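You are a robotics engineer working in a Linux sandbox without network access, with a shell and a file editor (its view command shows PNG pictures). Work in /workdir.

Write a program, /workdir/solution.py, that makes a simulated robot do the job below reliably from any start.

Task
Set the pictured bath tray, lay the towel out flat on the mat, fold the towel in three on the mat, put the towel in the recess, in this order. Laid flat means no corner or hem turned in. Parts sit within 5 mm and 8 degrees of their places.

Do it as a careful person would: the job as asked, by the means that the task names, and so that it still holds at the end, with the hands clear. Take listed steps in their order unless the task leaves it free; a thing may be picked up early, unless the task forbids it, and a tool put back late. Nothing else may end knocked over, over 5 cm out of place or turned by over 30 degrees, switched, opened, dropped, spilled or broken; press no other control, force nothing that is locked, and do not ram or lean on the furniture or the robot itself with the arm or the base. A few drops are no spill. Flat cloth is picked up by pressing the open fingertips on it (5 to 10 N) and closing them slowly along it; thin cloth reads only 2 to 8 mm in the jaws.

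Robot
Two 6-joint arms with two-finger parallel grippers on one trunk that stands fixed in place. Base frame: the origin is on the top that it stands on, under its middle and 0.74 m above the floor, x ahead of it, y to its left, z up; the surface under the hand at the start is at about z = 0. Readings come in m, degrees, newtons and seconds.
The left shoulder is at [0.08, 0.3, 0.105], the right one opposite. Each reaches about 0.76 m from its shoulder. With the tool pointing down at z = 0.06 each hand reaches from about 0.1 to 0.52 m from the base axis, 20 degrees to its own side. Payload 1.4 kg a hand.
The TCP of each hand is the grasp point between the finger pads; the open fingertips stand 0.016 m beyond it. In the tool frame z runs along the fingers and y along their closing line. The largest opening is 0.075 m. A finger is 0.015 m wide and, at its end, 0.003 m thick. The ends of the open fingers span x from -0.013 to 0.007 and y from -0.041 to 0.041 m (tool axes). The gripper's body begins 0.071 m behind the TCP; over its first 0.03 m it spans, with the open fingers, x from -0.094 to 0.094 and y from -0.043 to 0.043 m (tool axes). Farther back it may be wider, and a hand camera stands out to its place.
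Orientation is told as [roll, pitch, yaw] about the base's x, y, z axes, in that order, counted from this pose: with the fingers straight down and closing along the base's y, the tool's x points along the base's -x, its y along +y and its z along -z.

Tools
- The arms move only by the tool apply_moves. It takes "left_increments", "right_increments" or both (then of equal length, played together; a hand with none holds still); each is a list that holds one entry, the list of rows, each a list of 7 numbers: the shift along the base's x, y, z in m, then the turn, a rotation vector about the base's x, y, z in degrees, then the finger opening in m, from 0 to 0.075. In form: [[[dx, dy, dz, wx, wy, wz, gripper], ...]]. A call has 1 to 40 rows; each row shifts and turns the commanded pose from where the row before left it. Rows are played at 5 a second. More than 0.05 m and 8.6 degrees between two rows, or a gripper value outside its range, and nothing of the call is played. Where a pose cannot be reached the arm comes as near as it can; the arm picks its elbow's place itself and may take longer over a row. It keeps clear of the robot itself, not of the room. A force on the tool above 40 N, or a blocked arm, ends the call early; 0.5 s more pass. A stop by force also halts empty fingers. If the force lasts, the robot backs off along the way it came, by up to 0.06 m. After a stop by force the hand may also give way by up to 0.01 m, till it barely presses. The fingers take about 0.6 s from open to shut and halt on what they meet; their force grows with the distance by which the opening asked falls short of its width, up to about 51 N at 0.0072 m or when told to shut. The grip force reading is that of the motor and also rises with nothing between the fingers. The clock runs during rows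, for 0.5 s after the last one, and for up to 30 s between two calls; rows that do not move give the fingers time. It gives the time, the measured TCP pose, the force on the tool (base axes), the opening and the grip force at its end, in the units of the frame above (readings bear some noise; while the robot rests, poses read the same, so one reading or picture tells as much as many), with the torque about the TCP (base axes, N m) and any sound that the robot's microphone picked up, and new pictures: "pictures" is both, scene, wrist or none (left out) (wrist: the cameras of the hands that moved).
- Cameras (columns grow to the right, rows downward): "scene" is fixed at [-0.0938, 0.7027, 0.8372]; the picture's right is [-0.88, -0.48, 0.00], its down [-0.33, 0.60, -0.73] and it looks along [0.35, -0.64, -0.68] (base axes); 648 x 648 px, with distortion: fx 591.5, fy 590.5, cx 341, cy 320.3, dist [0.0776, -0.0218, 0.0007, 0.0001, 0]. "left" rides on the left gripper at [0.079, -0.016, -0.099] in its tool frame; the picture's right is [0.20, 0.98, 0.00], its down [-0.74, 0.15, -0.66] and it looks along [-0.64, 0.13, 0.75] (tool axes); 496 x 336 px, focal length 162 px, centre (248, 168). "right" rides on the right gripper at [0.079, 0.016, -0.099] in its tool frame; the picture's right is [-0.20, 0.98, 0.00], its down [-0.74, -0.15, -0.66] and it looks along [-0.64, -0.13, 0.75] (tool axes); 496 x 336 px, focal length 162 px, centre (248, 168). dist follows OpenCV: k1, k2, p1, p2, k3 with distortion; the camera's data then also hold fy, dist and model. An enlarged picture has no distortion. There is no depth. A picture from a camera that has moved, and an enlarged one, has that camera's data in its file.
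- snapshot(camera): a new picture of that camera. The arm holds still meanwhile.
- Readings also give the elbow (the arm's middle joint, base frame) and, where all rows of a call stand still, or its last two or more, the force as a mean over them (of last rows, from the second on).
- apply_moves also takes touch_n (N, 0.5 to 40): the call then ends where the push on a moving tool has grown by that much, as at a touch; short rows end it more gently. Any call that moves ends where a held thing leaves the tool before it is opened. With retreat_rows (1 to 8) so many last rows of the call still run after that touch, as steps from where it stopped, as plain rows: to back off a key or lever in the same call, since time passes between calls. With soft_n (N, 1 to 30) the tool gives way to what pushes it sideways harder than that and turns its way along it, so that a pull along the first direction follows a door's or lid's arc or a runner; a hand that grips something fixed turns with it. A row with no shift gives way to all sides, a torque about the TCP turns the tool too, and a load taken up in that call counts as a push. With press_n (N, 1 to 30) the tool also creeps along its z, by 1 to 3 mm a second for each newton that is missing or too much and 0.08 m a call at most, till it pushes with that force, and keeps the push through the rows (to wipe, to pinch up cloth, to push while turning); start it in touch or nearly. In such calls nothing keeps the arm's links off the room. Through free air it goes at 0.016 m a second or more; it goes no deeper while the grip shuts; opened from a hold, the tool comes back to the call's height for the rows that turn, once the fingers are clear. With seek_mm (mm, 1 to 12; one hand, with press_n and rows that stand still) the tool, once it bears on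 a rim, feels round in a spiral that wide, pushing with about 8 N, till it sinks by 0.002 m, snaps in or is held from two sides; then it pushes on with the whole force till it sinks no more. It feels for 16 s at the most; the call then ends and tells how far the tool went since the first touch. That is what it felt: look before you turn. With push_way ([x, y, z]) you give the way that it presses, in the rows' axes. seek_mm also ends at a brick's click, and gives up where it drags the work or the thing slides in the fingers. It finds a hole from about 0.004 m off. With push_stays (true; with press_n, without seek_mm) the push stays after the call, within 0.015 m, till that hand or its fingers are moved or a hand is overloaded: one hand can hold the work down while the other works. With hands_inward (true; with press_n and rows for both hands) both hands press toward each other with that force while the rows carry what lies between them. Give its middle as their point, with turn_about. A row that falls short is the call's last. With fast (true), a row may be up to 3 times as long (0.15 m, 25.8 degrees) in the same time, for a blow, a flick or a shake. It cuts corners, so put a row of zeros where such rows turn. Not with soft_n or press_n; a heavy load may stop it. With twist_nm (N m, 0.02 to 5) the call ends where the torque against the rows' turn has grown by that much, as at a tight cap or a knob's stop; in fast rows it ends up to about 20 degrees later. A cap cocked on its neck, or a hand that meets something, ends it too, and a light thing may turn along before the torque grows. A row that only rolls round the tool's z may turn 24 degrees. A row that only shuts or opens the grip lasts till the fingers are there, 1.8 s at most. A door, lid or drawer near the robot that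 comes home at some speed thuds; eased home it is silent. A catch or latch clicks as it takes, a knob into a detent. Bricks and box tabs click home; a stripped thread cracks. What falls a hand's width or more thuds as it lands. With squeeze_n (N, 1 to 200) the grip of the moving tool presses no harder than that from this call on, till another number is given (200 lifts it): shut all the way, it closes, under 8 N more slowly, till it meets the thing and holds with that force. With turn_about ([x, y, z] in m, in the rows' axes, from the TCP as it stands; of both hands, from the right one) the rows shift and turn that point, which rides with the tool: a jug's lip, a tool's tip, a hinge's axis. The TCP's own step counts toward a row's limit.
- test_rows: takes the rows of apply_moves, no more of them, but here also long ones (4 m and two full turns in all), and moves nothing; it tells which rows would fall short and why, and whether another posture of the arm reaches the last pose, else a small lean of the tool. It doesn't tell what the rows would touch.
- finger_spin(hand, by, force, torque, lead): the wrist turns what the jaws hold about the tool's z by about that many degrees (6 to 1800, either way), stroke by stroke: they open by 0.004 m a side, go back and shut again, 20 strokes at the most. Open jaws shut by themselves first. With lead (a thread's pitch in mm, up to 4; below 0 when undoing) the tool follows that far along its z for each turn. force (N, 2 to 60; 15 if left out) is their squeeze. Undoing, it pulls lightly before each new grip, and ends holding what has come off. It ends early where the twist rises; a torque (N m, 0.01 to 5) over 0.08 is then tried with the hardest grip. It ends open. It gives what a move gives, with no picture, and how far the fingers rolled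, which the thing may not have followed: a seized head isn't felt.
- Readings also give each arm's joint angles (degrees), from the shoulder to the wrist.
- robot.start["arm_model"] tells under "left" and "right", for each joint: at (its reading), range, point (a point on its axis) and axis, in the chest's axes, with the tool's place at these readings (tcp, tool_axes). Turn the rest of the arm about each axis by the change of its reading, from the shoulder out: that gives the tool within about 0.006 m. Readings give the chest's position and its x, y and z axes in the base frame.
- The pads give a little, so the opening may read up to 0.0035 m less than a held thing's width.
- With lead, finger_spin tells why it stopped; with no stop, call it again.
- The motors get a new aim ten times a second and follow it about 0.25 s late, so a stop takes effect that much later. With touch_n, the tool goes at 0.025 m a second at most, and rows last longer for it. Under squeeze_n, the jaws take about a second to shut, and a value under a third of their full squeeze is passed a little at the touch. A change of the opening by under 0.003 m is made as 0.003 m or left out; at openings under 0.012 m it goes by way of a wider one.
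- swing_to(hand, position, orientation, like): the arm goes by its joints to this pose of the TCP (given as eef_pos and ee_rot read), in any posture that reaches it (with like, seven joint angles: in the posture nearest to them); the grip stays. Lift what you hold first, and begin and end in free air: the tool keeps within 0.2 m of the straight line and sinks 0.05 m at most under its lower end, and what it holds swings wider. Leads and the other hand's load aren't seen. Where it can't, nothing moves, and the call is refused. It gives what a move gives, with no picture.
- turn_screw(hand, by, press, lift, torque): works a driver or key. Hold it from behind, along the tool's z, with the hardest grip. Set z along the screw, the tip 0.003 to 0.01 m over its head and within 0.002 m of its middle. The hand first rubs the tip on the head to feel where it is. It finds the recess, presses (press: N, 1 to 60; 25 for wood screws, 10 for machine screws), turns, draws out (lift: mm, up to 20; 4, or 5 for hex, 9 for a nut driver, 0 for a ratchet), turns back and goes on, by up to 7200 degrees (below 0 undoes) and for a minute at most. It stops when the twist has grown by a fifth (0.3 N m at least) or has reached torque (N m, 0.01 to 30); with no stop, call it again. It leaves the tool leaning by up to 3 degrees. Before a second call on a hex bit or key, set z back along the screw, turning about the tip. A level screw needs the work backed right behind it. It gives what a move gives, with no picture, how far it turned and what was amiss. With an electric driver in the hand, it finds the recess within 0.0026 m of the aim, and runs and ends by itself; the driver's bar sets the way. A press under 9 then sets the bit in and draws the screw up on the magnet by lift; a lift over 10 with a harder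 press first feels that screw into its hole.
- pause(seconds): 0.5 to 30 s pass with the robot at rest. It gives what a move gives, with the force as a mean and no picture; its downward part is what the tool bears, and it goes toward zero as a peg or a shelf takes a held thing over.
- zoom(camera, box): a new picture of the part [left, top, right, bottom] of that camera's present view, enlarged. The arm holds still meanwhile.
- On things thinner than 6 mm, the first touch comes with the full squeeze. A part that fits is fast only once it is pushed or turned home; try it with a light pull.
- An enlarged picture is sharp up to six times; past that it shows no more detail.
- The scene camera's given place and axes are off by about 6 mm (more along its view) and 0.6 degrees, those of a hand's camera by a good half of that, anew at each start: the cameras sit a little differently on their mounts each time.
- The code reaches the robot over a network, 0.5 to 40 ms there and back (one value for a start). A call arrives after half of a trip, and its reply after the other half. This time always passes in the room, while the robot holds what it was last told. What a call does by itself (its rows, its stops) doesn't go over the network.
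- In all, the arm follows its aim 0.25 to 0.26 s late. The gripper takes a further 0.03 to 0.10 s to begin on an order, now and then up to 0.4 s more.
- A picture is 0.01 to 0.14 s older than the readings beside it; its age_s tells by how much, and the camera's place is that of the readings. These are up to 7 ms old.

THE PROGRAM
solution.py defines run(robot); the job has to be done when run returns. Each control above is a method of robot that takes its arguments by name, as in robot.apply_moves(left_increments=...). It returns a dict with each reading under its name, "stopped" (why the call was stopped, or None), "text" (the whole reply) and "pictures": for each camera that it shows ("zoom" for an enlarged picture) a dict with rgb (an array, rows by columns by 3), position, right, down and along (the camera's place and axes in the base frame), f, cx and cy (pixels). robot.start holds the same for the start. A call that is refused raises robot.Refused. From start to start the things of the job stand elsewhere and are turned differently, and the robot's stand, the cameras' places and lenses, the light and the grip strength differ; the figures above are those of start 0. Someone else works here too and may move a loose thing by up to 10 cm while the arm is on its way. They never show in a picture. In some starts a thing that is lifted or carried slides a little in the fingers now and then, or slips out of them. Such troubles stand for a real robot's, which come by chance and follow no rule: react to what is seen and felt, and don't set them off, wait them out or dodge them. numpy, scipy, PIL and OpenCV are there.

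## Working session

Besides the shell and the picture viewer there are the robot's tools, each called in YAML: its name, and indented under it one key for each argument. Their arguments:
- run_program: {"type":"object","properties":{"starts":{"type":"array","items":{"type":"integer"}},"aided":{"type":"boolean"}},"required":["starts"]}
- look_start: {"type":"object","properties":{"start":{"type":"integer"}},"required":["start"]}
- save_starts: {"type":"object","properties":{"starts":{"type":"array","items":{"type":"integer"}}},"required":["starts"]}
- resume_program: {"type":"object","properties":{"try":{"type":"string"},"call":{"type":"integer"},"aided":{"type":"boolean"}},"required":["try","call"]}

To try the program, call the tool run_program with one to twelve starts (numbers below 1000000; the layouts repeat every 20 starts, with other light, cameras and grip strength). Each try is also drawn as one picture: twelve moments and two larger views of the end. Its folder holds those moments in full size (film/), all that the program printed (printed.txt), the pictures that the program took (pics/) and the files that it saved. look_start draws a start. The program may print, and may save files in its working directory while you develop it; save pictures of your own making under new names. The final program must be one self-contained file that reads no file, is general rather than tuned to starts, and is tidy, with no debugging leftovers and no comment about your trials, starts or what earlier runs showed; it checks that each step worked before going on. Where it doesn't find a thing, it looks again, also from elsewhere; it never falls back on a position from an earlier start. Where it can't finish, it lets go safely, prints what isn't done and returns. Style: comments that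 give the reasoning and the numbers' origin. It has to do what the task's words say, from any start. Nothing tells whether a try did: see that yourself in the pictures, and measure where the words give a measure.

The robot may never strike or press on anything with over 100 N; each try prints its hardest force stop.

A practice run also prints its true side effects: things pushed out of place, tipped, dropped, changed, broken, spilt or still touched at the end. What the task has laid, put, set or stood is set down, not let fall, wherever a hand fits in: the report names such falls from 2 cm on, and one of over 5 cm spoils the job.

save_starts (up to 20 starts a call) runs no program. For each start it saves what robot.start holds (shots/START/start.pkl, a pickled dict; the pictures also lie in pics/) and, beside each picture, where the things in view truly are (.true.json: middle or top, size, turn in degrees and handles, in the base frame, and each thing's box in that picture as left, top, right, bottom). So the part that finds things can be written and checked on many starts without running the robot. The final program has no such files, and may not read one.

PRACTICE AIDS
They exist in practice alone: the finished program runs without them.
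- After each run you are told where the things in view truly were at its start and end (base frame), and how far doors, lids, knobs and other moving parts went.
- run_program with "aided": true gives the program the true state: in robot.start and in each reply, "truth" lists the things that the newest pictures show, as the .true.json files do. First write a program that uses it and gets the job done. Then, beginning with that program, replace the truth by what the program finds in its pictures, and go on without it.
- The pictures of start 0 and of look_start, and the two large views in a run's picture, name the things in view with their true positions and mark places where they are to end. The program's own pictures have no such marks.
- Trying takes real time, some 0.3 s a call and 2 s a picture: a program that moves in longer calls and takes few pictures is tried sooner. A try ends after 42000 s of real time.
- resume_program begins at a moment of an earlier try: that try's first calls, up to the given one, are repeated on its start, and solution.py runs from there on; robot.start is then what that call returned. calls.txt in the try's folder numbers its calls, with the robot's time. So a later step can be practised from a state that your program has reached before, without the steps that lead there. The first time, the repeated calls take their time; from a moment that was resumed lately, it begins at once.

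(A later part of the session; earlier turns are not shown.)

```bash
cd /workdir; cat src/d_things.py; cat src/g_main.py
```

```text
# ---------------------------------------------------------------- the tray's parts

def ring(half_x, half_y, corner, z, count=24):
    """Points round a rectangle with rounded corners, which is a circle where they meet."""
    turn = (np.arange(count) + 0.5) * 2 * math.pi / count
    ways = np.column_stack([np.cos(turn), np.sin(turn), 0 * turn])
    return np.sign(ways) * [half_x - corner, half_y - corner, 0] + corner * ways + z * UP


def along_outline(points, step):
    """Points at equal steps round a closed outline, and for each the index of its segment."""
    closed = np.vstack([points, points[:1]])
    lengths = np.r_[0, np.cumsum(np.linalg.norm(np.diff(closed, axis=0), axis=1))]
    places = np.arange(step / 2, lengths[-1], step)
    return (np.column_stack([np.interp(places, lengths, axis) for axis in closed.T]),
            np.searchsorted(lengths, places) - 1)


class Thing:
    """A part of the tray: a stack of prisms, with its frame in the middle of its foot.

    Each piece is (half length, half width, corner radius, top bevel, bottom, top) in mm and its
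    material. `mark` numbers the piece whose colour tells it best from everything else."""

    def __init__(self, name, pieces, mark=0, foot_bevel=0.0):
        self.name, self.frame = name, None
        self.sizes = np.array([piece[:-1] for piece in pieces]) / 1000
        self.materials = [piece[-1] for piece in pieces]
        self.half, self.height = self.sizes[0, :2], self.sizes[-1, -1]
        self.round = self.sizes[0, 0] == self.sizes[0, 2]
        self.levels = self.sizes[:, 4:].mean(axis=1)
        self.mark, self.mark_material = self.levels[mark] * UP, self.materials[mark]
        self.hulls = [np.vstack([ring(x - inset, y - inset, corner - inset, z) for inset, z in
                                 ((under, low), (0, low + 1.5 * under), (0, high - 1.5 * bevel), (bevel, high))])
                      for x, y, corner, bevel, low, high in self.sizes for under in [foot_bevel / 1000 * (low == 0)]]
        self.skin = np.vstack([along_outline(ring(*self.sizes[0, :3], z), 0.012)[0]
                               for z in np.linspace(0, self.height, 2 + int(self.height / 0.025))])

    @property
    def middle(self):
        return apply(self.frame, self.height / 2 * UP)

    def corners(self, frame=None):
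        return apply(self.frame if frame is None else frame, np.vstack(self.hulls))

    def distance(self, points):
        local = apply(inverse(self.frame), points)
        x, y, corner = self.sizes[0, :3]
        return solid_distance(np.stack([solid_distance(abs(local[..., :2]) - [x - corner, y - corner]) - corner,
                                        abs(local[..., 2] - self.height / 2) - self.height / 2], axis=-1))

    def pieces_in(self, view, frame):
        """For each piece, from the farthest to the nearest: its number and its outline in 3D and in pixels."""
        pieces = []
        for k in np.argsort(-abs(self.levels - apply(inverse(frame), view.eye)[2])):
            pixels = view.project(apply(frame, self.hulls[k])).astype(np.float32)
            order = cv2.convexHull(pixels, returnPoints=False)[:, 0]
            pieces.append((k, self.hulls[k][order], pixels[order]))
        return pieces

    def match(self, frame, views):
        """How well the pictures show it at this pose (1 at best, about 0 for nothing), and how
        many of them show the place. Its pieces must have their colours, and a halo must not."""
        score = weights = shown = 0.0
        middle = apply(frame, self.height / 2 * UP)
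        for view in views:
            if view.depth(middle) < 0.02 + self.height / 2:
                continue
            pieces = self.pieces_in(view, frame)
            halo = int(np.clip(0.008 * view.focal[0] / view.depth(middle), 3, 12))
            pixels = np.vstack([outline for _, _, outline in pieces])
            low = np.clip(pixels.min(axis=0) - halo - 1, 0, view.size).astype(int)
            high = np.clip(pixels.max(axis=0) + halo + 2, 0, view.size).astype(int)
            if (high - low).min() < 2:
                continue
            window = np.s_[low[1]:high[1], low[0]:high[0]]
            drawn, clear = np.zeros((high - low)[::-1], np.uint8), view.hidden[window] < 0.1
            for k, _, outline in pieces:
                cv2.fillConvexPoly(drawn, np.round((outline - low - 0.5) * 4).astype(np.int32), int(k) + 1, shift=2)
            share = np.sum((drawn > 0) & clear) / max(cv2.contourArea(cv2.convexHull(pixels)), 1)
            shown += min(share, 1)
            for likeness in set(self.materials):
                own = np.array([False] + [material is likeness for material in self.materials])[drawn]
                around = cv2.dilate(own.astype(np.uint8), np.ones((3, 3)), iterations=halo) * (drawn == 0) * clear
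                colours, area = view.looks(likeness)[window], np.sum(own & clear)
                weight = min(share, 1) * area / (area + 25)
                inside = colours[own & clear].sum() / max(area, 1)
                if likeness is like_pale:  # the table is pale too, so this can only speak against it
                    score += 0.6 * weight * min(inside - 0.7, 0)
                else:
                    score += weight * (inside - 0.7 * np.sum(colours * around) / max(around.sum(), 1))
                    weights += weight
        return score / max(weights, 0.5), shown

    def edges(self, view, frame_of, x):
        """The visible outlines of its pieces, as `fit_edges` wants them."""
        frame = frame_of(x)
        pieces = self.pieces_in(view, frame)
        scale = view.focal[0] / view.depth(apply(frame, self.height / 2 * UP))
        points, normals, kinds = [], [], []
        for i, (k, outline, pixels) in enumerate(pieces):
            samples, segments = along_outline(outline, max(2.5 / scale, 0.002))
            ways = (np.roll(pixels, -1, axis=0) - pixels)[segments]
            free = [all(cv2.pointPolygonTest(nearer, tuple(map(float, pixel)), True) < -1.5
                        for _, _, nearer in pieces[i + 1:]) for pixel in view.project(apply(frame, samples))]
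            points.append(samples[free])
            normals.append((ways[:, ::-1] * [1, -1] / (np.linalg.norm(ways, axis=1, keepdims=True) + 1e-9))[free])
            kinds += [material_ends(self.materials[k])] * sum(free)
        points = np.vstack(points)
        return (view, lambda x: view.project(apply(frame_of(x), points)), np.vstack(normals), np.array(kinds),
                view.focal[0] / np.maximum(view.depth(apply(frame, points)), 0.03))

    def fit(self, frame, views, sigma, axes=None):
        """Its pose fitted to its outlines, and the share of them that was found.

        sigma: how far it may be shifted along and turned about each of `axes` (else the base's)."""
        axes = np.eye(3) if axes is None else axes
        middle = frame @ pose(self.height / 2 * UP)

        def frame_of(x):
            return nudged(middle, np.r_[axes @ x[:3], axes @ x[3:]]) @ pose(-self.height / 2 * UP)

        views = [view for view in views if view.depth(self.corners(frame)).min() > 0.02]
        x, _, seen, found = fit_edges(lambda x: [self.edges(view, frame_of, x) for view in views],
                                      np.diag(np.square(sigma)))
        return frame_of(x), found / max(seen, 15)

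    def confirm(self, frame, views):
        """Its pose refitted as it rests on something level, and a score that nears 2 when colours
        and outlines both agree. The other things and the backgrounds stay under 1."""
        frame, share = self.fit(frame, views, [0.004, 0.004, 0.0007, 0.003, 0.003, 7 * DEG])
        match, shown = self.match(frame, views)
        # A likeness that is half hidden, or in one picture of several only, counts for less.
        return frame, (match + share) * min(1.0, 0.4 + shown / len(views))

    def search(self, views, spots, fallen=False):
        """Its best pose, upright or on its side, with its mark over one of these spots; and the score."""
        if fallen:
            turns = [rot(yaw * DEG * UP) @ rot([90 * DEG, 0, 0]) for yaw in range(0, 360, 20)]
        else:
            turns = [rot(yaw * DEG * UP) for yaw in ([0] if self.round else range(0, 180, 20))]
        marks = spots + (self.half[1] if fallen else self.mark[2]) * UP
        votes, voters = 0.0, 0.3
        for view in views:
            pixels = view.project(marks[:, None] + 0.007 * BALL[::3])
            shown = view.shows(pixels) & (view.depth(marks) > 0.02)[:, None]
            votes = votes + (shown * view.sample(pixels, view.looks(self.mark_material))).mean(axis=1)
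            voters = voters + shown.mean(axis=1)
        votes, found = votes / voters, []
        while len(found) < 20 and (votes.max() > 0.25 or not found):
            mark = marks[votes.argmax()]
            votes = np.where(np.linalg.norm(marks - mark, axis=1) < 0.028, -1, votes)
            found.append(self.climb([pose(mark - turn @ self.mark, turn) for turn in turns], views, 0.008))
        found = [self.climb([frame], views, 0.003)[0] for frame, _ in sorted(found, key=lambda entry: -entry[1])[:4]]
        return max((self.confirm(frame, views) for frame in found), key=lambda entry: entry[1])

    def search_leaning(self, views):
        """Its best pose near the last known one, tipped any way about its foot; and the score."""
        foot = self.frame[:3, 3]
        frames = [pose(foot + [0, 0, z], rot(tilt * DEG * level(way * DEG))) @ pose(-foot) @ self.frame
                  for tilt in range(10, 60, 10) for way in range(0, 360, 30) for z in (-0.01, 0, 0.01)]
        frames = sorted(frames, key=lambda frame: -self.match(frame, views)[0])[:4]
        frames = [self.fit(self.climb([frame], views, 0.004)[0], views, [0.004] * 3 + [5 * DEG] * 3)[0] for frame in frames]
        return max((self.confirm(frame, views) for frame in frames), key=lambda entry: entry[1])

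    def climb(self, frames, views, step, axes=None):
        """From the best of these poses, shift it along the first two axes (else the base's) and
        turn it about the third for as long as the match gets better."""
        first, second, third = (np.eye(3) if axes is None else axes).T
        best = (frames[0], -math.inf)
        for _ in range(7):
            better = max(((frame, self.match(frame, views)[0]) for frame in frames), key=lambda entry: entry[1])
            if better[1] <= best[1]:
                break
            best, mark = better, apply(better[0], self.mark)
            frames = [shifted(best[0], step * way) for way in (first, -first, second, -second)]
            if not self.round or abs(best[0][:3, 2] @ third) < 0.5:
                frames += [pose(mark, rot(side * 25 * step * third)) @ pose(-mark) @ best[0] for side in (-1, 1)]
        return best

    # -- in enlarged pictures

    def refind(self, view):
        """Its pose and score where it rests, close to the last known place."""
        return self.confirm(self.climb([self.frame], [view], 0.003)[0], [view])

    def refind_held(self, expected, view, hand):
        """Its pose in the fingers, and the share of its outline that was found.

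        Between flat pads it can only slide along them and turn about the closing line."""
        view.hidden[:] = 0  # the fingers' masks would hide its sides, which tell the most
        axes, pivot = hand[:3, :3][:, [0, 2, 1]], hand[:3, 3]
        frame, share = self.fit(expected, [view], [0.0015, 0.0015, 0.002, DEG, DEG, 1.5 * DEG], axes)
        if share > 0.62:
            return frame, share
        along, across = expected[:3, 2], np.cross(expected[:3, 2], axes[:, 2])
        frames = [pose(pivot, rot(turn * DEG * axes[:, 2])) @ pose(z * along + x * across - pivot) @ expected
                  for turn in range(-48, 49, 6) for z in np.arange(-0.016, 0.009, 0.004) for x in (-0.005, 0, 0.005)]
        frames = sorted(frames, key=lambda frame: -self.match(frame, [view])[0])[:7]
        fits = [self.fit(frame, [view], [0.002] * 3 + [DEG, DEG, 3 * DEG], axes) for frame in frames]
        slid = max(fits, key=lambda fit: fit[1] + 0.5 * self.match(fit[0], [view])[0])
        return slid if slid[1] > share + 0.13 else (frame, share)

    def refind_set(self, goal, views):
        """Its pose and score after it was let go at the goal; lying askew must fit clearly better."""
        fits = [self.fit(goal, views, [0.0015, 0.0015, 0.002, 1.5 * DEG, 1.5 * DEG, 3 * DEG]),
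                self.fit(self.frame, views, [0.003, 0.003, 0.004, 5 * DEG, 5 * DEG, 5 * DEG])]
        frame, share = fits[fits[1][1] > fits[0][1] + 0.13]
        return frame, share + self.match(frame, views)[0]


class Drab(Thing):
    """A part whose colour is too like that of shadows and fingers: close up, its creases are traced.

    Each crease is a level ring (half length, half width, corner radius, height in mm), the normal
    (outward, upward) of the face that has to be in sight for it to show, and a weight."""

    def __init__(self, name, pieces, creases):
        super().__init__(name, pieces)
        rows = []
        for sizes, (out, up), weight in creases:
            points = along_outline(ring(*np.divide(sizes, 1000), 48), 0.004)[0]
            tangents = np.array([unit(way) for way in np.roll(points, -1, axis=0) - np.roll(points, 1, axis=0)])
            rows.append(np.column_stack([points - self.height / 2 * UP, tangents,
                                         out * np.cross(tangents, UP) + up * UP, np.full(len(points), weight)]))
        self.creases = np.vstack(rows)

    def trace(self, frame, views, sigma, axes=None):
        """As `fit`, but a global search within three sigma, since the creases lie close side by side."""
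        axes, middle = np.eye(3) if axes is None else axes, frame @ pose(self.height / 2 * UP)
        points, tangents, normals = (self.creases[:, k:k + 3] @ frame[:3, :3].T for k in (0, 3, 6))
        maps, expected = [view.creases() for view in views], []
        for view in views:
            u, v = outward(view, points + middle[:3, 3], tangents).T
            expected.append(np.column_stack([u * u - v * v, 2 * u * v]) * self.creases[:, 9:])

        def steps_of(x):
            return (x.T * sigma) @ np.kron(np.eye(2), axes.T)

        def cost(x):
            steps = steps_of(x)
            turns = Rotation.from_rotvec(steps[:, 3:]).as_matrix().transpose(0, 2, 1)
            placed = points @ turns + (middle[:3, 3] + steps[:, :3])[:, None]
            evidence = [np.sum(view.sample(view.project(placed), creases) * ways, axis=2)
                        * (np.sum((normals @ turns) * (view.eye - placed), axis=2) > 0)
                        for view, creases, ways in zip(views, maps, expected)]
            return 0.002 * np.sum(x * x, axis=0) - np.mean(evidence, axis=(0, 2))

        best = differential_evolution(cost, [(-3, 3)] * 6, strategy="randtobest1bin", maxiter=40, recombination=0.9,
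                                      init=np.random.default_rng(0).normal(size=(240, 6)), seed=0, tol=0,
                                      polish=False, vectorized=True, updating="deferred")
        # Creases that all show give about 0.22.
        return nudged(middle, steps_of(best.x)) @ pose(-self.height / 2 * UP), -best.fun / 0.22

    def refind(self, view):
        frame, share = max((self.trace(frame, [view], [0.004, 0.004, 0.001, 0.003, 0.003, 5 * DEG])
                            for frame in (self.frame, self.climb([self.frame], [view], 0.003)[0])), key=lambda fit: fit[1])
        return frame, 2 * share

    def refind_held(self, expected, view, hand):
        swing = 12 if self.round else 6  # a round side turns more easily between flat pads
        return self.trace(expected, [view], np.r_[0.003, 0.003, 0.0015, np.radians([1.5, 1.5, swing])],
                          hand[:3, :3][:, [0, 2, 1]])

    def refind_set(self, goal, views):
        tilt = 10 if self.round else 4  # how far the lid may hang on the tub, or the dish on the pocket's rim
        frame, share = self.trace(goal, views, np.r_[0.003, 0.003, 0.002, np.radians([tilt, tilt, 3])])
        return frame, 2 * share


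def bottle(name, body, mark):
    # The white bottle's label shows only by its orange rims, whose inner edges lie 1 mm inside it.
    low, high = (19.7, 41.5) if body is like_pale else (18.7, 43)
    return Thing(name, [(15, 15, 15, 0, 0, low, body), (15, 15, 15, 0, low, high, like_pale),
                        (15, 15, 15, 3, high, 71, body), (12, 12, 12, 1.4, 71, 88, like_black)], mark)


def tray_parts():
    """The parts in the order of the card. Sizes and colours were taken from enlarged pictures."""
    return [bottle("mouthwash", like_teal, 2), bottle("lotion", like_pale, 3), bottle("bath oil", like_purple, 2),
            Thing("tub", [(20, 20, 20, 0, 0, 24.5, like_card), (20, 20, 20, 0, 24.5, 54.5, like_pale),
                          (20, 20, 20, 0, 54.5, 65.5, like_card), (18.3, 18.3, 18.3, 0, 65.5, 74, like_card),
                          (16, 16, 16, 0, 74, 76, like_pale)], 2),
            Drab("lid", [(20.5, 20.5, 20.5, 0.5, 0, 18, like_green)],
                 [((20.3, 20.3, 20.3, 17.6), (0, 1), 1), ((20.4, 20.4, 20.4, 0), (1, 0), 0.3)]),
            Drab("dish", [(36, 25, 7.5, 0.5, 0, 18, like_slate)],
                 [((35.7, 24.7, 7.3, 17.4), (0, 1), 1), ((31.5, 21.45, 2, 18), (0, 1), 1),
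                  ((29.8, 19.75, 0.5, 16), (-1, 1), 1), ((29.8, 19.75, 0.5, 11.3), (-1, -0.15), 1),
                  ((36, 25, 7.5, 0), (1, 0), 0.3)]),
            Thing("soap", [(27.5, 17.5, 4.5, 2.4, 0, 21, like_soap)], foot_bevel=2.4)]


# ---------------------------------------------------------------- the job

def attempt(step, *arguments, tries=1):
    """Run a step, again if it fails, and tell whether it was done. A useless picture can also break a fit."""
    for _ in range(tries):
        try:
            step(*arguments)
            return True
        except (Trouble, ValueError, cv2.error) as trouble:
            print(f"Trouble: {trouble}.")
            note('FAILED', traceback.format_exc() if not isinstance(trouble, Trouble) else trouble)
    return False


def calibrate_over(rig, arm, frame, x_range, y_range):
    """Calibrate an arm over a patch of tray or mat, with the other one out of the way."""
    rig.travel(rig.other(arm), np.radians(REST[rig.other(arm).name]))
    calibrate(rig, arm, apply(frame, table_grid(x_range, y_range, 0.09).reshape(-1, 3)))


def set_tray(setter):
    """Put the parts in, in the card's order, till a look over the tray shows them all in place."""
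    for _ in range(3):
        attempt(setter.review)
        missing = setter.missing()
        if not missing:
            return
        for thing in missing:
            if not attempt(setter.put, thing):
                setter.free_hand()


def run(robot):
    rig = Rig(robot)
    if not attempt(find_workplace, rig, tries=2):
        print("Not done: anything, as tray and mat were not found.")
        return
    setter, handler = TraySetter(rig), TowelHandler(rig)
    attempt(calibrate_over, rig, setter.arm, rig.survey.tray, (-0.14, 0.15), (-0.09, 0.1), tries=2)
    set_tray(setter)
    note('TRAY DONE', setter.placed)
    attempt(calibrate_over, rig, rig.other(setter.arm), rig.survey.mat, (-0.18, 0.19), (-0.25, 0), tries=2)
    towel_done = attempt(handler.work)
    handler.let_go()
    note('TOWEL DONE', towel_done)
    attempt(rig.travel, rig.left, np.radians(REST["left"]))
    set_tray(setter)  # the hands have passed close by the parts since
    for arm in rig.arms:
        attempt(rig.travel, arm, np.radians(REST[arm.name]))
    undone = [f"the {thing.name} is not in its place" for thing in setter.missing()]
    undone += [] if towel_done else ["the towel does not lie folded in the recess"]
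    print("Not done: " + "; ".join(undone) + "." if undone else "The tray is set and the folded towel lies in its recess.")
```

```bash
cd /workdir; cat runs/021_start36/notes.txt | cut -c1-200 | sed -n 18,175p; ls runs/021_start36; cat dev/lib.py
```

```text
[47 79s] CHECK mouthwash 0 True 1.27 [ 0.3 -1.4  0.6] err(2,-0,1) tilt 0/0 [0.491, -0.306, 0.052]
[47 79s] pick plan lotion 0.0 tilt 14 0.06 tray
[50 84s] last look False 1.64 err(-1,-2,1) tilt 0/0
[55 91s] gripped 0.0293 0.03 err(-0,-1,1) tilt 0/0
[58 93s] held False 0.76 at [ 411.7 -536.1   19.2] moved [ -1.1   0.5 -16.7] err(-2,-1,4) tilt 0/1
[61 99s] held True 0.88 at [ 438.9 -305.6   44.3] moved [ 1.  -0.2 -0.5] err(-0,-0,1) tilt 1/0
[67 103s] held True 0.88 at [ 437.5 -301.7   25.4] moved [ 0.1 -0.1  0. ] err(0,-0,1) tilt 0/1
[70 104s] held True 0.81 at [ 437.6 -302.5   15.9] moved [-0.5  0.1 -0.3] err(-0,0,1) tilt 1/0
[70 104s] probe [-0.8  1.   7.9] 8.5 0.009000000000000001 drift [0. 0. 0.] [4.0, 0.2, 0.5]
[71 106s] down 2.1 [1.3, 1.0, 1.1]
[75 109s] CHECK lotion 0 True 1.31 [0.7 0.4 0.9] err(1,-1,1) tilt 0/0 [0.43, -0.306, 0.052]
[75 109s] pick plan bath oil 0.1 tilt 14 0.06 tray
[78 116s] last look True 1.72 err(-0,0,1) tilt 0/0
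[83 124s] gripped 0.029 0.03 err(1,1,1) tilt 0/0
[86 125s] held True 0.91 at [ 447.8 -399.2   36. ] moved [ 1.2 -1.2 -0. ] err(1,1,1) tilt 0/0
[87 129s] TROUBLE a move was stopped in row 7 (right hand): the held thing left the tool; the commanded pose is now the measured one
[95 143s] stock 3 lid 1.57 err(1,-1,0) tilt 0/0
[95 143s] stock 3 bath oil 0.38 err(-268,-21,1) tilt 90/90
[95 143s] stock 3 tub 1.01 err(0,-0,2) tilt 0/0
[95 143s] stock 3 soap 1.52 err(-0,-0,-0) tilt 0/0 yaw -1
[95 143s] stock 3 dish 1.56 err(0,-0,-0) tilt 0/0 yaw 0
[97 149s] stock 4 lid 1.61 err(1,-1,1) tilt 0/0
[97 149s] stock 4 bath oil 0.4 err(-280,-7,30) tilt 0/90
[97 149s] stock 4 tub 1.1 err(0,-0,2) tilt 0/0
[97 149s] stock 4 soap 1.57 err(-0,-1,-0) tilt 0/0 yaw -1
[97 149s] stock 4 dish 1.65 err(1,-1,-0) tilt 0/0 yaw 0
[99 155s] stock 5 lid 1.6 err(0,-1,1) tilt 0/0
[99 155s] stock 5 bath oil 0.34 err(-278,-7,30) tilt 0/90
[99 155s] stock 5 tub 1.15 err(-0,-0,2) tilt 0/0
[99 155s] stock 5 soap 1.64 err(-0,-1,0) tilt 0/0 yaw -0
[99 155s] stock 5 dish 1.48 err(1,-0,-0) tilt 0/0 yaw 0
[101 160s] stock 6 lid 1.67 err(0,-2,1) tilt 0/0
[101 160s] stock 6 bath oil 0.31 err(-278,8,30) tilt 0/90
[101 160s] stock 6 tub 1.16 err(-0,-1,2) tilt 0/0
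[101 160s] stock 6 soap 1.74 err(-0,-1,0) tilt 0/0 yaw -0
[101 160s] stock 6 dish 1.51 err(1,-1,-0) tilt 0/0 yaw 0
[103 165s] stock 7 lid 1.24 err(-0,-2,1) tilt 0/0
[103 165s] stock 7 bath oil 0.31 err(-298,3,30) tilt 0/90
[103 165s] stock 7 tub 1.02 err(-1,-1,2) tilt 0/0
[103 165s] stock 7 soap 1.62 err(-0,-1,-0) tilt 0/0 yaw -0
[103 165s] stock 7 dish 1.48 err(1,-2,-1) tilt 0/0 yaw 1
[105 169s] stock 8 lid 1.74 err(-0,-0,1) tilt 0/0
[105 169s] stock 8 bath oil 0.35 err(-298,-8,30) tilt 0/90
[105 169s] stock 8 tub 0.92 err(-0,-1,2) tilt 0/0
[105 169s] stock 8 soap 1.11 err(-3,-0,-0) tilt 0/0 yaw -1
[105 169s] stock 8 dish 1.73 err(1,-2,-1) tilt 0/0 yaw 1
[107 174s] stock 9 lid 1.63 err(-0,-1,0) tilt 0/0
[107 174s] stock 9 bath oil 0.39 err(-498,-147,30) tilt 0/90
[107 174s] stock 9 tub 0.68 err(-1,-2,2) tilt 0/0
[107 174s] stock 9 soap 1.1 err(-3,-0,-0) tilt 0/0 yaw -1
[107 174s] stock 9 dish 1.61 err(-0,-2,-1) tilt 0/0 yaw 1
[109 183s] stock 10 lid 1.63 err(-0,-1,0) tilt 0/0
[109 183s] stock 10 bath oil 0.44 err(-498,-148,30) tilt 0/90
[109 183s] stock 10 tub 0.68 err(-1,-2,2) tilt 0/0
[109 183s] stock 10 soap 0.64 err(103,-412,-0) tilt 0/0 yaw 4
[109 183s] stock 10 dish 1.39 err(-0,-2,-2) tilt 0/0 yaw 2
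[111 193s] stock 11 lid 1.18 err(-1,-1,0) tilt 0/0
[111 193s] stock 11 bath oil 0.38 err(-499,-157,30) tilt 0/90
[111 193s] stock 11 tub 1.03 err(-0,-1,2) tilt 0/0
[111 193s] stock 11 soap 1.32 err(0,-0,-0) tilt 0/0 yaw -1
[111 193s] stock 11 dish 1.38 err(1,-2,-2) tilt 0/0 yaw 3
[111 193s] FAILED the bath oil was not found
[113 197s] pick plan tub 0.0 tilt 7 0.07 tray
[116 204s] last look True 1.61 err(0,-0,2) tilt 0/0
[121 212s] gripped 0.0391 0.04 err(0,-0,2) tilt 0/0
[124 213s] held True 0.73 at [ 286.1 -508.8   43.3] moved [ 2.3 -1.3  2. ] err(-0,-0,2) tilt 2/1
[127 216s] held True 0.58 at [ 303.9 -305.3   42.4] moved [-0.6 -0.1  0.8] err(-1,-0,2) tilt 0/1
[131 219s] held True 0.69 at [ 304.6 -304.8   27. ] moved [0.  0.1 0.9] err(-2,1,3) tilt 1/1
[134 220s] held True 0.64 at [ 304.4 -305.1   17.1] moved [ 0.  -0.1  0.3] err(-1,0,3) tilt 0/1
[134 220s] probe [0.1 0.5 5.1] 5.1 0.005 drift [0. 0. 0.] [0.4, 1.1, 1.6]
[135 222s] down 3.6 [0.3, -0.2, 7.9]
[139 224s] CHECK tub 0 True 0.85 [0.3 0.9 2. ] err(0,-0,2) tilt 0/0 [0.297, -0.306, 0.05]
[139 224s] pick plan lid 1.2 tilt 49 0.07100000000000001 tub
[142 239s] last look False 2.12 err(1,-2,-1) tilt 0/0
[145 246s] gripped 0.0401 0.041 err(1,-1,-1) tilt 0/0
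[148 247s] held False 0.69 at [ 235.2 -606.1   44.8] moved [-1.4 -1.4  2.8] err(1,-3,3) tilt 2/0
[151 251s] held True 0.7 at [ 311.1 -305.7  102.8] moved [ 5.3 -3.5 -5.2] err(7,-6,-4) tilt 3/3
[157 256s] held True 0.77 at [ 305.6 -305.4   86.9] moved [ 1.2 -0.8 -0.2] err(7,-7,-4) tilt 1/4
[163 260s] held True 0.65 at [ 306.1 -305.4   96. ] moved [ 1.7 -0.8  5.4] err(9,-8,1) tilt 3/4
[166 261s] held True 0.67 at [ 306.1 -303.5   91.2] moved [ 0.3 -0.2 -0.1] err(9,-9,1) tilt 0/2
[169 263s] held True 0.66 at [ 307.9 -305.1   89.4] moved [ 1.6 -0.4 -0.5] err(11,-8,0) tilt 4/4
[169 263s] probe [ 3.3 -0.4 11.4] 11.4 0.002999999999999995 drift [0. 0. 0.] [0.5, 1.1, 3.0]
[172 264s] held True 0.65 at [ 313.8 -308.6   98.2] moved [ 6.6 -3.5 -0.1] err(17,-12,0) tilt 3/3
[178 269s] held True 0.71 at [ 301.5 -304.9   88.6] moved [-1.6  0.9  0.7] err(16,-10,-0) tilt 3/1
[181 270s] held True 0.67 at [ 311.2 -306.7   87.2] moved [ 5.3 -0.6 -3. ] err(20,-11,-2) tilt 9/5
[181 270s] probe [ 6.6 -2.   9.2] 11.3 0.002999999999999995 drift [ 1.3 -0.   0. ] [-0.4, 0.2, 3.1]
[184 272s] held True 0.79 at [ 312.2 -308.8   92.7] moved [ 2.6 -1.6 -3. ] err(24,-14,-5) tilt 2/4
[190 277s] held True 0.94 at [ 304.1 -307.3   88.7] moved [ 1.3 -2.  -0.1] err(25,-16,-4) tilt 2/6
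[196 281s] held True 0.97 at [ 305.  -306.1   88.9] moved [ 0.4 -0.4 -0. ] err(26,-15,-5) tilt 1/5
[199 282s] held True 1.01 at [ 303.1 -302.8   84.6] moved [-0.9  0.9  0.1] err(25,-14,-4) tilt 1/5
[199 282s] probe [-1.6  2.   6.6] 6.5 0.002999999999999995 drift [ 2.3 -1.1  0. ] [1.2, -0.8, 1.9]
[200 284s] down 3.8 [0.3, 0.1, 3.2]
[204 287s] CHECK lid 0 True 0.49 [ 1.7  1.8 -2.2] err(64,-34,51) tilt 18/180 [0.237, -0.273, 0.033]
[207 291s] CHECK lid 1 True 0.58 [-2.3 -2.8 -3.5] err(58,-36,50) tilt 6/180 [0.237, -0.273, 0.033]
[210 294s] CHECK lid 2 True 0.47 [ 0.4 -1.1 -0.3] err(61,-34,54) tilt 6/180 [0.237, -0.273, 0.033]
[210 294s] TROUBLE the lid is not where it was set down
[218 308s] stock 3 lid 1.36 err(-0,1,-0) tilt 0/180
[218 308s] stock 3 bath oil 0.33 err(-17,21,30) tilt 0/90
[218 308s] stock 3 soap 1.56 err(-0,-0,-0) tilt 0/0 yaw 0
[218 308s] stock 3 dish 1.55 err(0,-1,-2) tilt 0/0 yaw 1
[220 313s] stock 4 lid 0.88 err(0,0,-0) tilt 0/180
[220 313s] stock 4 bath oil 0.39 err(-282,-22,30) tilt 0/90
[220 313s] stock 4 soap 1.58 err(0,-1,-0) tilt 0/0 yaw 1
[220 313s] stock 4 dish 1.4 err(0,-1,-2) tilt 0/0 yaw 1
[220 313s] pick plan lid 0.1 tilt 14 0.07100000000000001 tub
[223 324s] last look True 2.14 err(-1,1,1) tilt 0/180
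[226 330s] gripped 0.0401 0.041 err(-1,1,1) tilt 0/180
[229 331s] held True 0.72 at [ 252.2 -272.1   66.2] moved [ 3.6 -1.4 -0.9] err(3,-2,-2) tilt 4/179
[232 334s] held True 0.77 at [ 303.5 -304.3  103. ] moved [ 0.7 -0.4 -0.3] err(4,-2,-2) tilt 3/177
[238 339s] held True 0.8 at [ 304.6 -303.8   91.2] moved [-0.4  0.2  0.3] err(3,-1,-2) tilt 0/179
[241 340s] held True 0.79 at [ 305.2 -303.7   85.8] moved [ 1.1 -0.2 -0.7] err(4,-1,-2) tilt 1/179
[241 340s] probe [0.5 0.1 7.8] 8.4 0.002999999999999995 drift [0. 0. 0.] [0.8, -1.0, 5.6]
[244 342s] held True 0.78 at [ 305.8 -303.7   99. ] moved [-1.2  0.1  0.9] err(4,-1,-2) tilt 1/179
[248 344s] held True 0.78 at [ 305.8 -304.2   91.1] moved [ 0.4 -0.  -0.3] err(4,-1,-2) tilt 0/179
[251 346s] held True 0.81 at [ 303.7 -303.5   86.4] moved [-0.6  0.   0.5] err(3,-1,-2) tilt 0/179
[251 346s] probe [-1.   0.3  8.4] 8.0 0.002999999999999995 drift [-0.5  0.2  0. ] [0.2, 1.1, 8.4]
[254 348s] held True 0.77 at [ 305.4 -303.5   97.5] moved [ 0.3 -0.  -0.3] err(4,-1,-3) tilt 0/179
[258 350s] held True 0.8 at [ 306.4 -304.7   90.3] moved [-0.5  0.1  0.4] err(3,-0,-2) tilt 1/179
[261 352s] held True 0.76 at [ 306.8 -305.4   86.9] moved [-0.3 -0.   0.2] err(3,-1,-2) tilt 1/179
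[261 352s] probe [ 2.1 -1.6  8.9] 8.3 0.002999999999999995 drift [-0.8  0.4  0. ] [2.2, 1.1, 4.8]
[264 354s] held True 0.82 at [ 308.7 -305.4   98. ] moved [ 0.7  0.1 -0.4] err(4,-1,-2) tilt 1/179
[267 355s] held True 0.8 at [ 301.8 -303.8   91.6] moved [-0.6 -0.1  0.4] err(2,-1,-1) tilt 0/179
[270 357s] held True 0.78 at [ 303.  -303.3   86.3] moved [ 0.4  0.1 -0.4] err(3,-1,-2) tilt 0/179
[270 357s] probe [-1.7  0.5  8.3] 8.5 0.002999999999999995 drift [-0.5 -0.7  0. ] [-0.5, -1.2, 7.9]
[273 359s] held True 0.81 at [ 304.9 -302.5   97. ] moved [0.2 0.1 0. ] err(3,-0,-2) tilt 0/179
[277 361s] held True 0.78 at [ 305.  -299.6   91.7] moved [-0.5 -0.   0.4] err(3,-0,-1) tilt 1/179
[280 363s] held True 0.77 at [ 304.2 -300.7   86.6] moved [ 0.  -0.1 -0. ] err(3,-0,-1) tilt 0/179
[280 363s] probe [-0.5  3.1  8.6] 8.6 0.002999999999999995 drift [-0.5 -0.5  0. ] [0.7, 0.3, 8.7]
[283 365s] held True 0.77 at [ 306.4 -301.5   96.1] moved [ 0.5  0.1 -0.3] err(4,-0,-2) tilt 0/179
[289 369s] held True 0.78 at [ 306.3 -305.4   91.4] moved [-0.2  0.   0.1] err(4,-1,-2) tilt 1/179
[292 371s] held True 0.8 at [ 304.2 -305.4   86.3] moved [-0.1 -0.  -0. ] err(3,-1,-2) tilt 1/180
[292 371s] probe [-0.5 -1.6  8.3] 8.0 0.002999999999999995 drift [-1.2  0.5  0. ] [0.9, 0.7, 8.8]
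[295 372s] held True 0.76 at [ 303.8 -305.4   95.9] moved [-0.8 -0.2  0.6] err(4,-1,-1) tilt 1/179
[295 372s] TROUBLE the lid does not go into its place
[297 372s] held True 0.78 at [ 303.9 -305.3   95.5] moved [ 0.7  0.1 -0.5] err(4,-1,-2) tilt 0/179
[301 379s] held False 0.76 at [ 169.3 -538.5   17.7] moved [-0.2  0.6  0.6] err(1,-3,-0) tilt 0/179
[304 381s] held False 0.76 at [ 172.6 -539.3    2.8] moved [0.1 0.3 0.1] err(2,-3,-0) tilt 0/180
[307 382s] held False 0.73 at [ 172.  -540.5    2.2] moved [-0.4  0.5  0.4] err(2,-2,0) tilt 0/179
[307 382s] probe [-0.5 -1.2  2.2] 1.8 0.0 drift [0. 0. 0.] [0.4, -1.7, 1.2]
[308 384s] down -0.6 [-1.0, -0.4, 5.2]
[316 398s] stock 3 lid 1.4 err(-0,-1,-0) tilt 0/180
[316 398s] stock 3 bath oil 0.39 err(-272,-23,1) tilt 90/90
[316 398s] stock 3 soap 1.74 err(-0,-1,0) tilt 0/0 yaw -0
[316 398s] stock 3 dish 1.49 err(1,-2,-1) tilt 0/0 yaw 0
[318 403s] stock 4 lid 1.48 err(-0,-1,-0) tilt 0/180
[318 403s] stock 4 bath oil 1.05 err(-3,2,1) tilt 90/90
[318 403s] stock 4 soap 1.67 err(-0,-1,0) tilt 0/0 yaw 0
[318 403s] stock 4 dish 1.65 err(0,-2,-1) tilt 0/0 yaw 0
[318 403s] pick plan lid 0.0 tilt 14 0.07100000000000001 tub
[321 411s] last look False 1.9 err(1,-2,-1) tilt 0/180
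[326 419s] gripped 0.0396 0.041 err(2,-1,-1) tilt 0/180
[329 421s] held False 0.74 at [ 174.2 -545.8   39.2] moved [ 0.6 -2.6  0.2] err(2,-2,0) tilt 0/180
[332 425s] held True 0.75 at [ 305.5 -303.3  107.2] moved [ 0.8 -0.5 -0.7] err(3,-1,-2) tilt 0/179
[338 430s] held True 0.78 at [ 304.3 -303.5   90.4] moved [-0.  -0.   0.1] err(3,-2,-2) tilt 0/179
[341 431s] held True 0.77 at [ 303.2 -303.5   86.7] moved [ 0.1  0.  -0.1] err(3,-2,-1) tilt 1/179
[341 431s] probe [-1.3  0.1  8.7] 8.8 0.002999999999999995 drift [0. 0. 0.] [2.0, 0.4, 6.3]
[344 433s] held True 0.78 at [ 305.2 -303.2   98. ] moved [ 0.7 -0.  -0.4] err(4,-1,-2) tilt 1/178
[348 436s] held True 0.8 at [ 304.9 -303.5   92.1] moved [-0.5  0.1  0.4] err(3,-1,-2) tilt 0/179
calls.txt
film
film.png
log.pkl
notes.txt
pics
printed.txt
solution.py
import sys,glob,json,pickle,os,time
import numpy as np,cv2
for _f in sorted(glob.glob('/workdir/src/*.py')): exec(compile(open(_f).read(),_f,'exec'))
np.set_printoptions(precision=3,suppress=True,linewidth=170)
def start(i): return pickle.load(open(f'/workdir/shots/{i}/start.pkl','rb'))
def truth0(i):
    T={}
    for c in ['scene','left','right']:
        for t in json.load(open(f'/workdir/shots/{i}/pics/000_{c}.true.json'))['things']: T[t['name']]=t
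    return T
def loadpic(path):
    c=json.load(open(path+'.json'));c['rgb']=cv2.imread(path+'.png')[...,::-1].copy();return c
def dots(view,pts,k=2,col=(255,0,0),im=None):
    if im is None: im=cv2.resize(view.rgb[...,::-1],None,fx=k,fy=k,interpolation=cv2.INTER_CUBIC)
    for u,v in np.clip(pts,-99,9999)*k: cv2.circle(im,(int(u),int(v)),1,col,-1)
    return im
def tile(ims,cols,out='/workdir/v/s.png'):
    h=max(i.shape[0] for i in ims);w=max(i.shape[1] for i in ims);rows=-(-len(ims)//cols);c=np.zeros((rows*h,cols*w,3),np.uint8)
    for k,i in enumerate(ims): c[k//cols*h:k//cols*h+i.shape[0],k%cols*w:k%cols*w+i.shape[1]]=i
    cv2.imwrite(out,c)
def label(im,t):
    im=np.ascontiguousarray(im);cv2.putText(im,t,(3,13),0,.45,(0,0,0),3);cv2.putText(im,t,(3,13),0,.45,(0,255,255),1);return im
def load(run):
    d=pickle.load(open(f'/workdir/runs/{run}/log.pkl' if not run.endswith('pkl') else run,'rb'))
    return d['log'],d['extra']
def unpack(rep):
    rep=dict(rep);rep['pictures']={c:dict(p,rgb=cv2.imdecode(np.frombuffer(p['rgb'],np.uint8),1)[...,::-1].copy()) for c,p in rep['pictures'].items()};return rep
class Stub:
    def snapshot(s,camera): return s.rep
    def zoom(s,**k): return s.rep
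def walk(run):
    """redo the calibration along a log; yields (index, arm, view, is_zoom, truth, rig)"""
    log,_=load(run);st=Stub();st.start=unpack(log[0][2]);rig=Rig(st);truth={};views=[];last={}
    for k,(name,kw,rep,wall) in enumerate(log):
        for t in rep.get('truth') or []: truth[t['name']]=dict(t,seen=k)
        if 'left_ee_rot' in rep:
            for a in rig.arms:a.read(rep)
        if name not in('snapshot','zoom'): continue
        st.rep=rep=unpack(rep)
        if kw['camera']=='scene':
            p=list(rep['pictures'].values())[0];views.append(View(p,camera_pose(p)));yield k,None,views[-1],name=='zoom',truth,rig;continue
        arm=getattr(rig,kw['camera'])
        if name=='zoom':
            v=rig.view(arm,rep['pictures']['zoom']).at(last[arm].frame);v.fitted=last[arm].fitted;yield k,arm,v,True,truth,rig;continue
        v=last[arm]=rig.look(arm)
        if rig.survey is None:
            views.append(v)
            if arm is rig.right:
                tray=find_rectangle(views,like_wood,TRAY_HALF,TRAY_TOP);mat=find_rectangle(views,like_mat,np.full(2,MAT_HALF),0.0)
                rig.survey=Survey(rig.arms,tray,mat);rig.room=Room(rig.survey)
                for a,w in zip(rig.arms,views[-2:]):
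                    w=w.at(a.camera());w.frame,w.fitted=rig.survey.locate(w,a,a.q);last[a]=w;yield k,a,w,False,truth,rig
        else: yield k,arm,v,False,truth,rig
def to_est(rig,truth):
    """transform from the true base frame to the survey's frame (through the tray)"""
    rec=truth['recess'];return rig.survey.tray@inverse(flat_pose(rec['top'][0],rec['top'][1],(rec['yaw']+90)*DEG)@pose([0,-RECESS_Y,0]))
def overlay(v,rig,k=1):
    P=np.vstack([apply(rig.survey.tray,np.vstack([TRAY_RIM,TRAY_HOLLOWS])[:,:3]),apply(rig.survey.mat,MAT_RIM[:,:3])]);P=P[v.depth(P)>.02][::2]
    im=cv2.resize(v.rgb[...,::-1],None,fx=k,fy=k,interpolation=cv2.INTER_CUBIC)
    for u,w in np.clip(v.project(P),-9,9999)*k:
        if 0<=int(w)<im.shape[0] and 0<=int(u)<im.shape[1]: im[int(w),int(u)]=(0,0,255)
    return im
def ortho(v,xr,yr,step=.002,z=0.0):
    g=table_grid(xr,yr,step)[::-1,::-1]+z*UP;px=v.project(g);im=v.sample(px,v.rgb.astype(np.float32))*((px>0)&(px<v.size)).all(axis=-1)[...,None]
    return np.ascontiguousarray(im[...,::-1].astype(np.uint8)),lambda p:(int((g[0,0,1]-p[1])/step),int((g[0,0,0]-p[0])/step))
def runs(n): return sorted([os.path.basename(p) for p in glob.glob(f'/workdir/runs/{n}_*')],key=lambda s:int(s.split('start')[1]))
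def cached():
    D=pickle.load(open('/workdir/dev/views.pkl','rb'))
    for run,L in D.items():
        for d in L:
            v=View.__new__(View);v.__dict__.update(d['view']);v.hidden=v.hidden.astype(np.float32);v.smooth=cv2.GaussianBlur(v.rgb.astype(np.float32),(0,0),.7);d['view']=v
        yield run,L
NAMES={'mouthwash':'mouthwash bottle','lotion':'lotion bottle','bath oil':'bath oil bottle','tub':'cotton bud tub','lid':'tub lid','dish':'soap dish','soap':'soap bar'}
def draw(im,v,th,f,col,k=1):
    if v.depth(th.corners(f)).min()<.02: return
    for h in th.hulls:
        px=np.clip(v.project(apply(f,h))*k-.5,-9999,9999);cv2.polylines(im,[cv2.convexHull(px.round().astype(np.int32))],True,col,1)
def helds():
    L=pickle.load(open('/workdir/dev/held.pkl','rb'))
    for d in L:
        v=View.__new__(View);v.__dict__.update(d['view']);v.hidden=v.hidden.astype(np.float32);v.smooth=cv2.GaussianBlur(v.rgb.astype(np.float32),(0,0),.7);d['view']=v
    return L
def closes(names=None):
    L=[d for i in(0,1) for d in pickle.load(open(f'/workdir/dev/close{i}.pkl','rb')) if names is None or d['name'] in names]
    L.sort(key=lambda d:(int(d['run'].split('start')[1]),d['k']))
    return L
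def cview(d):
    v=View.__new__(View);v.__dict__.update(d['view']);v.maps={};v.rgb=cv2.imdecode(np.frombuffer(v.rgb,np.uint8),1)
    v.hidden=np.unpackbits(v.hidden)[:v.rgb.shape[0]*v.rgb.shape[1]].reshape(v.rgb.shape[:2]).astype(np.float32);v.smooth=cv2.GaussianBlur(v.rgb.astype(np.float32),(0,0),.7);return v
def dishes(name='dish'):
    out=[]
    for d in closes(['dish','soap']):
        T=d['truth'];near=norm(np.subtract(T['soap']['centre'],T['dish']['centre'])[:2])<.025
        if near: d['name']='soap'
        if d['name']==name: out.append(d)
    return out
def true_frame(d,th):
    t=d['truth'][th.name];return d['E']@flat_pose(t['centre'][0],t['centre'][1],t['yaw']*DEG,t['centre'][2]-th.height/2)
def note(*a): pass
```

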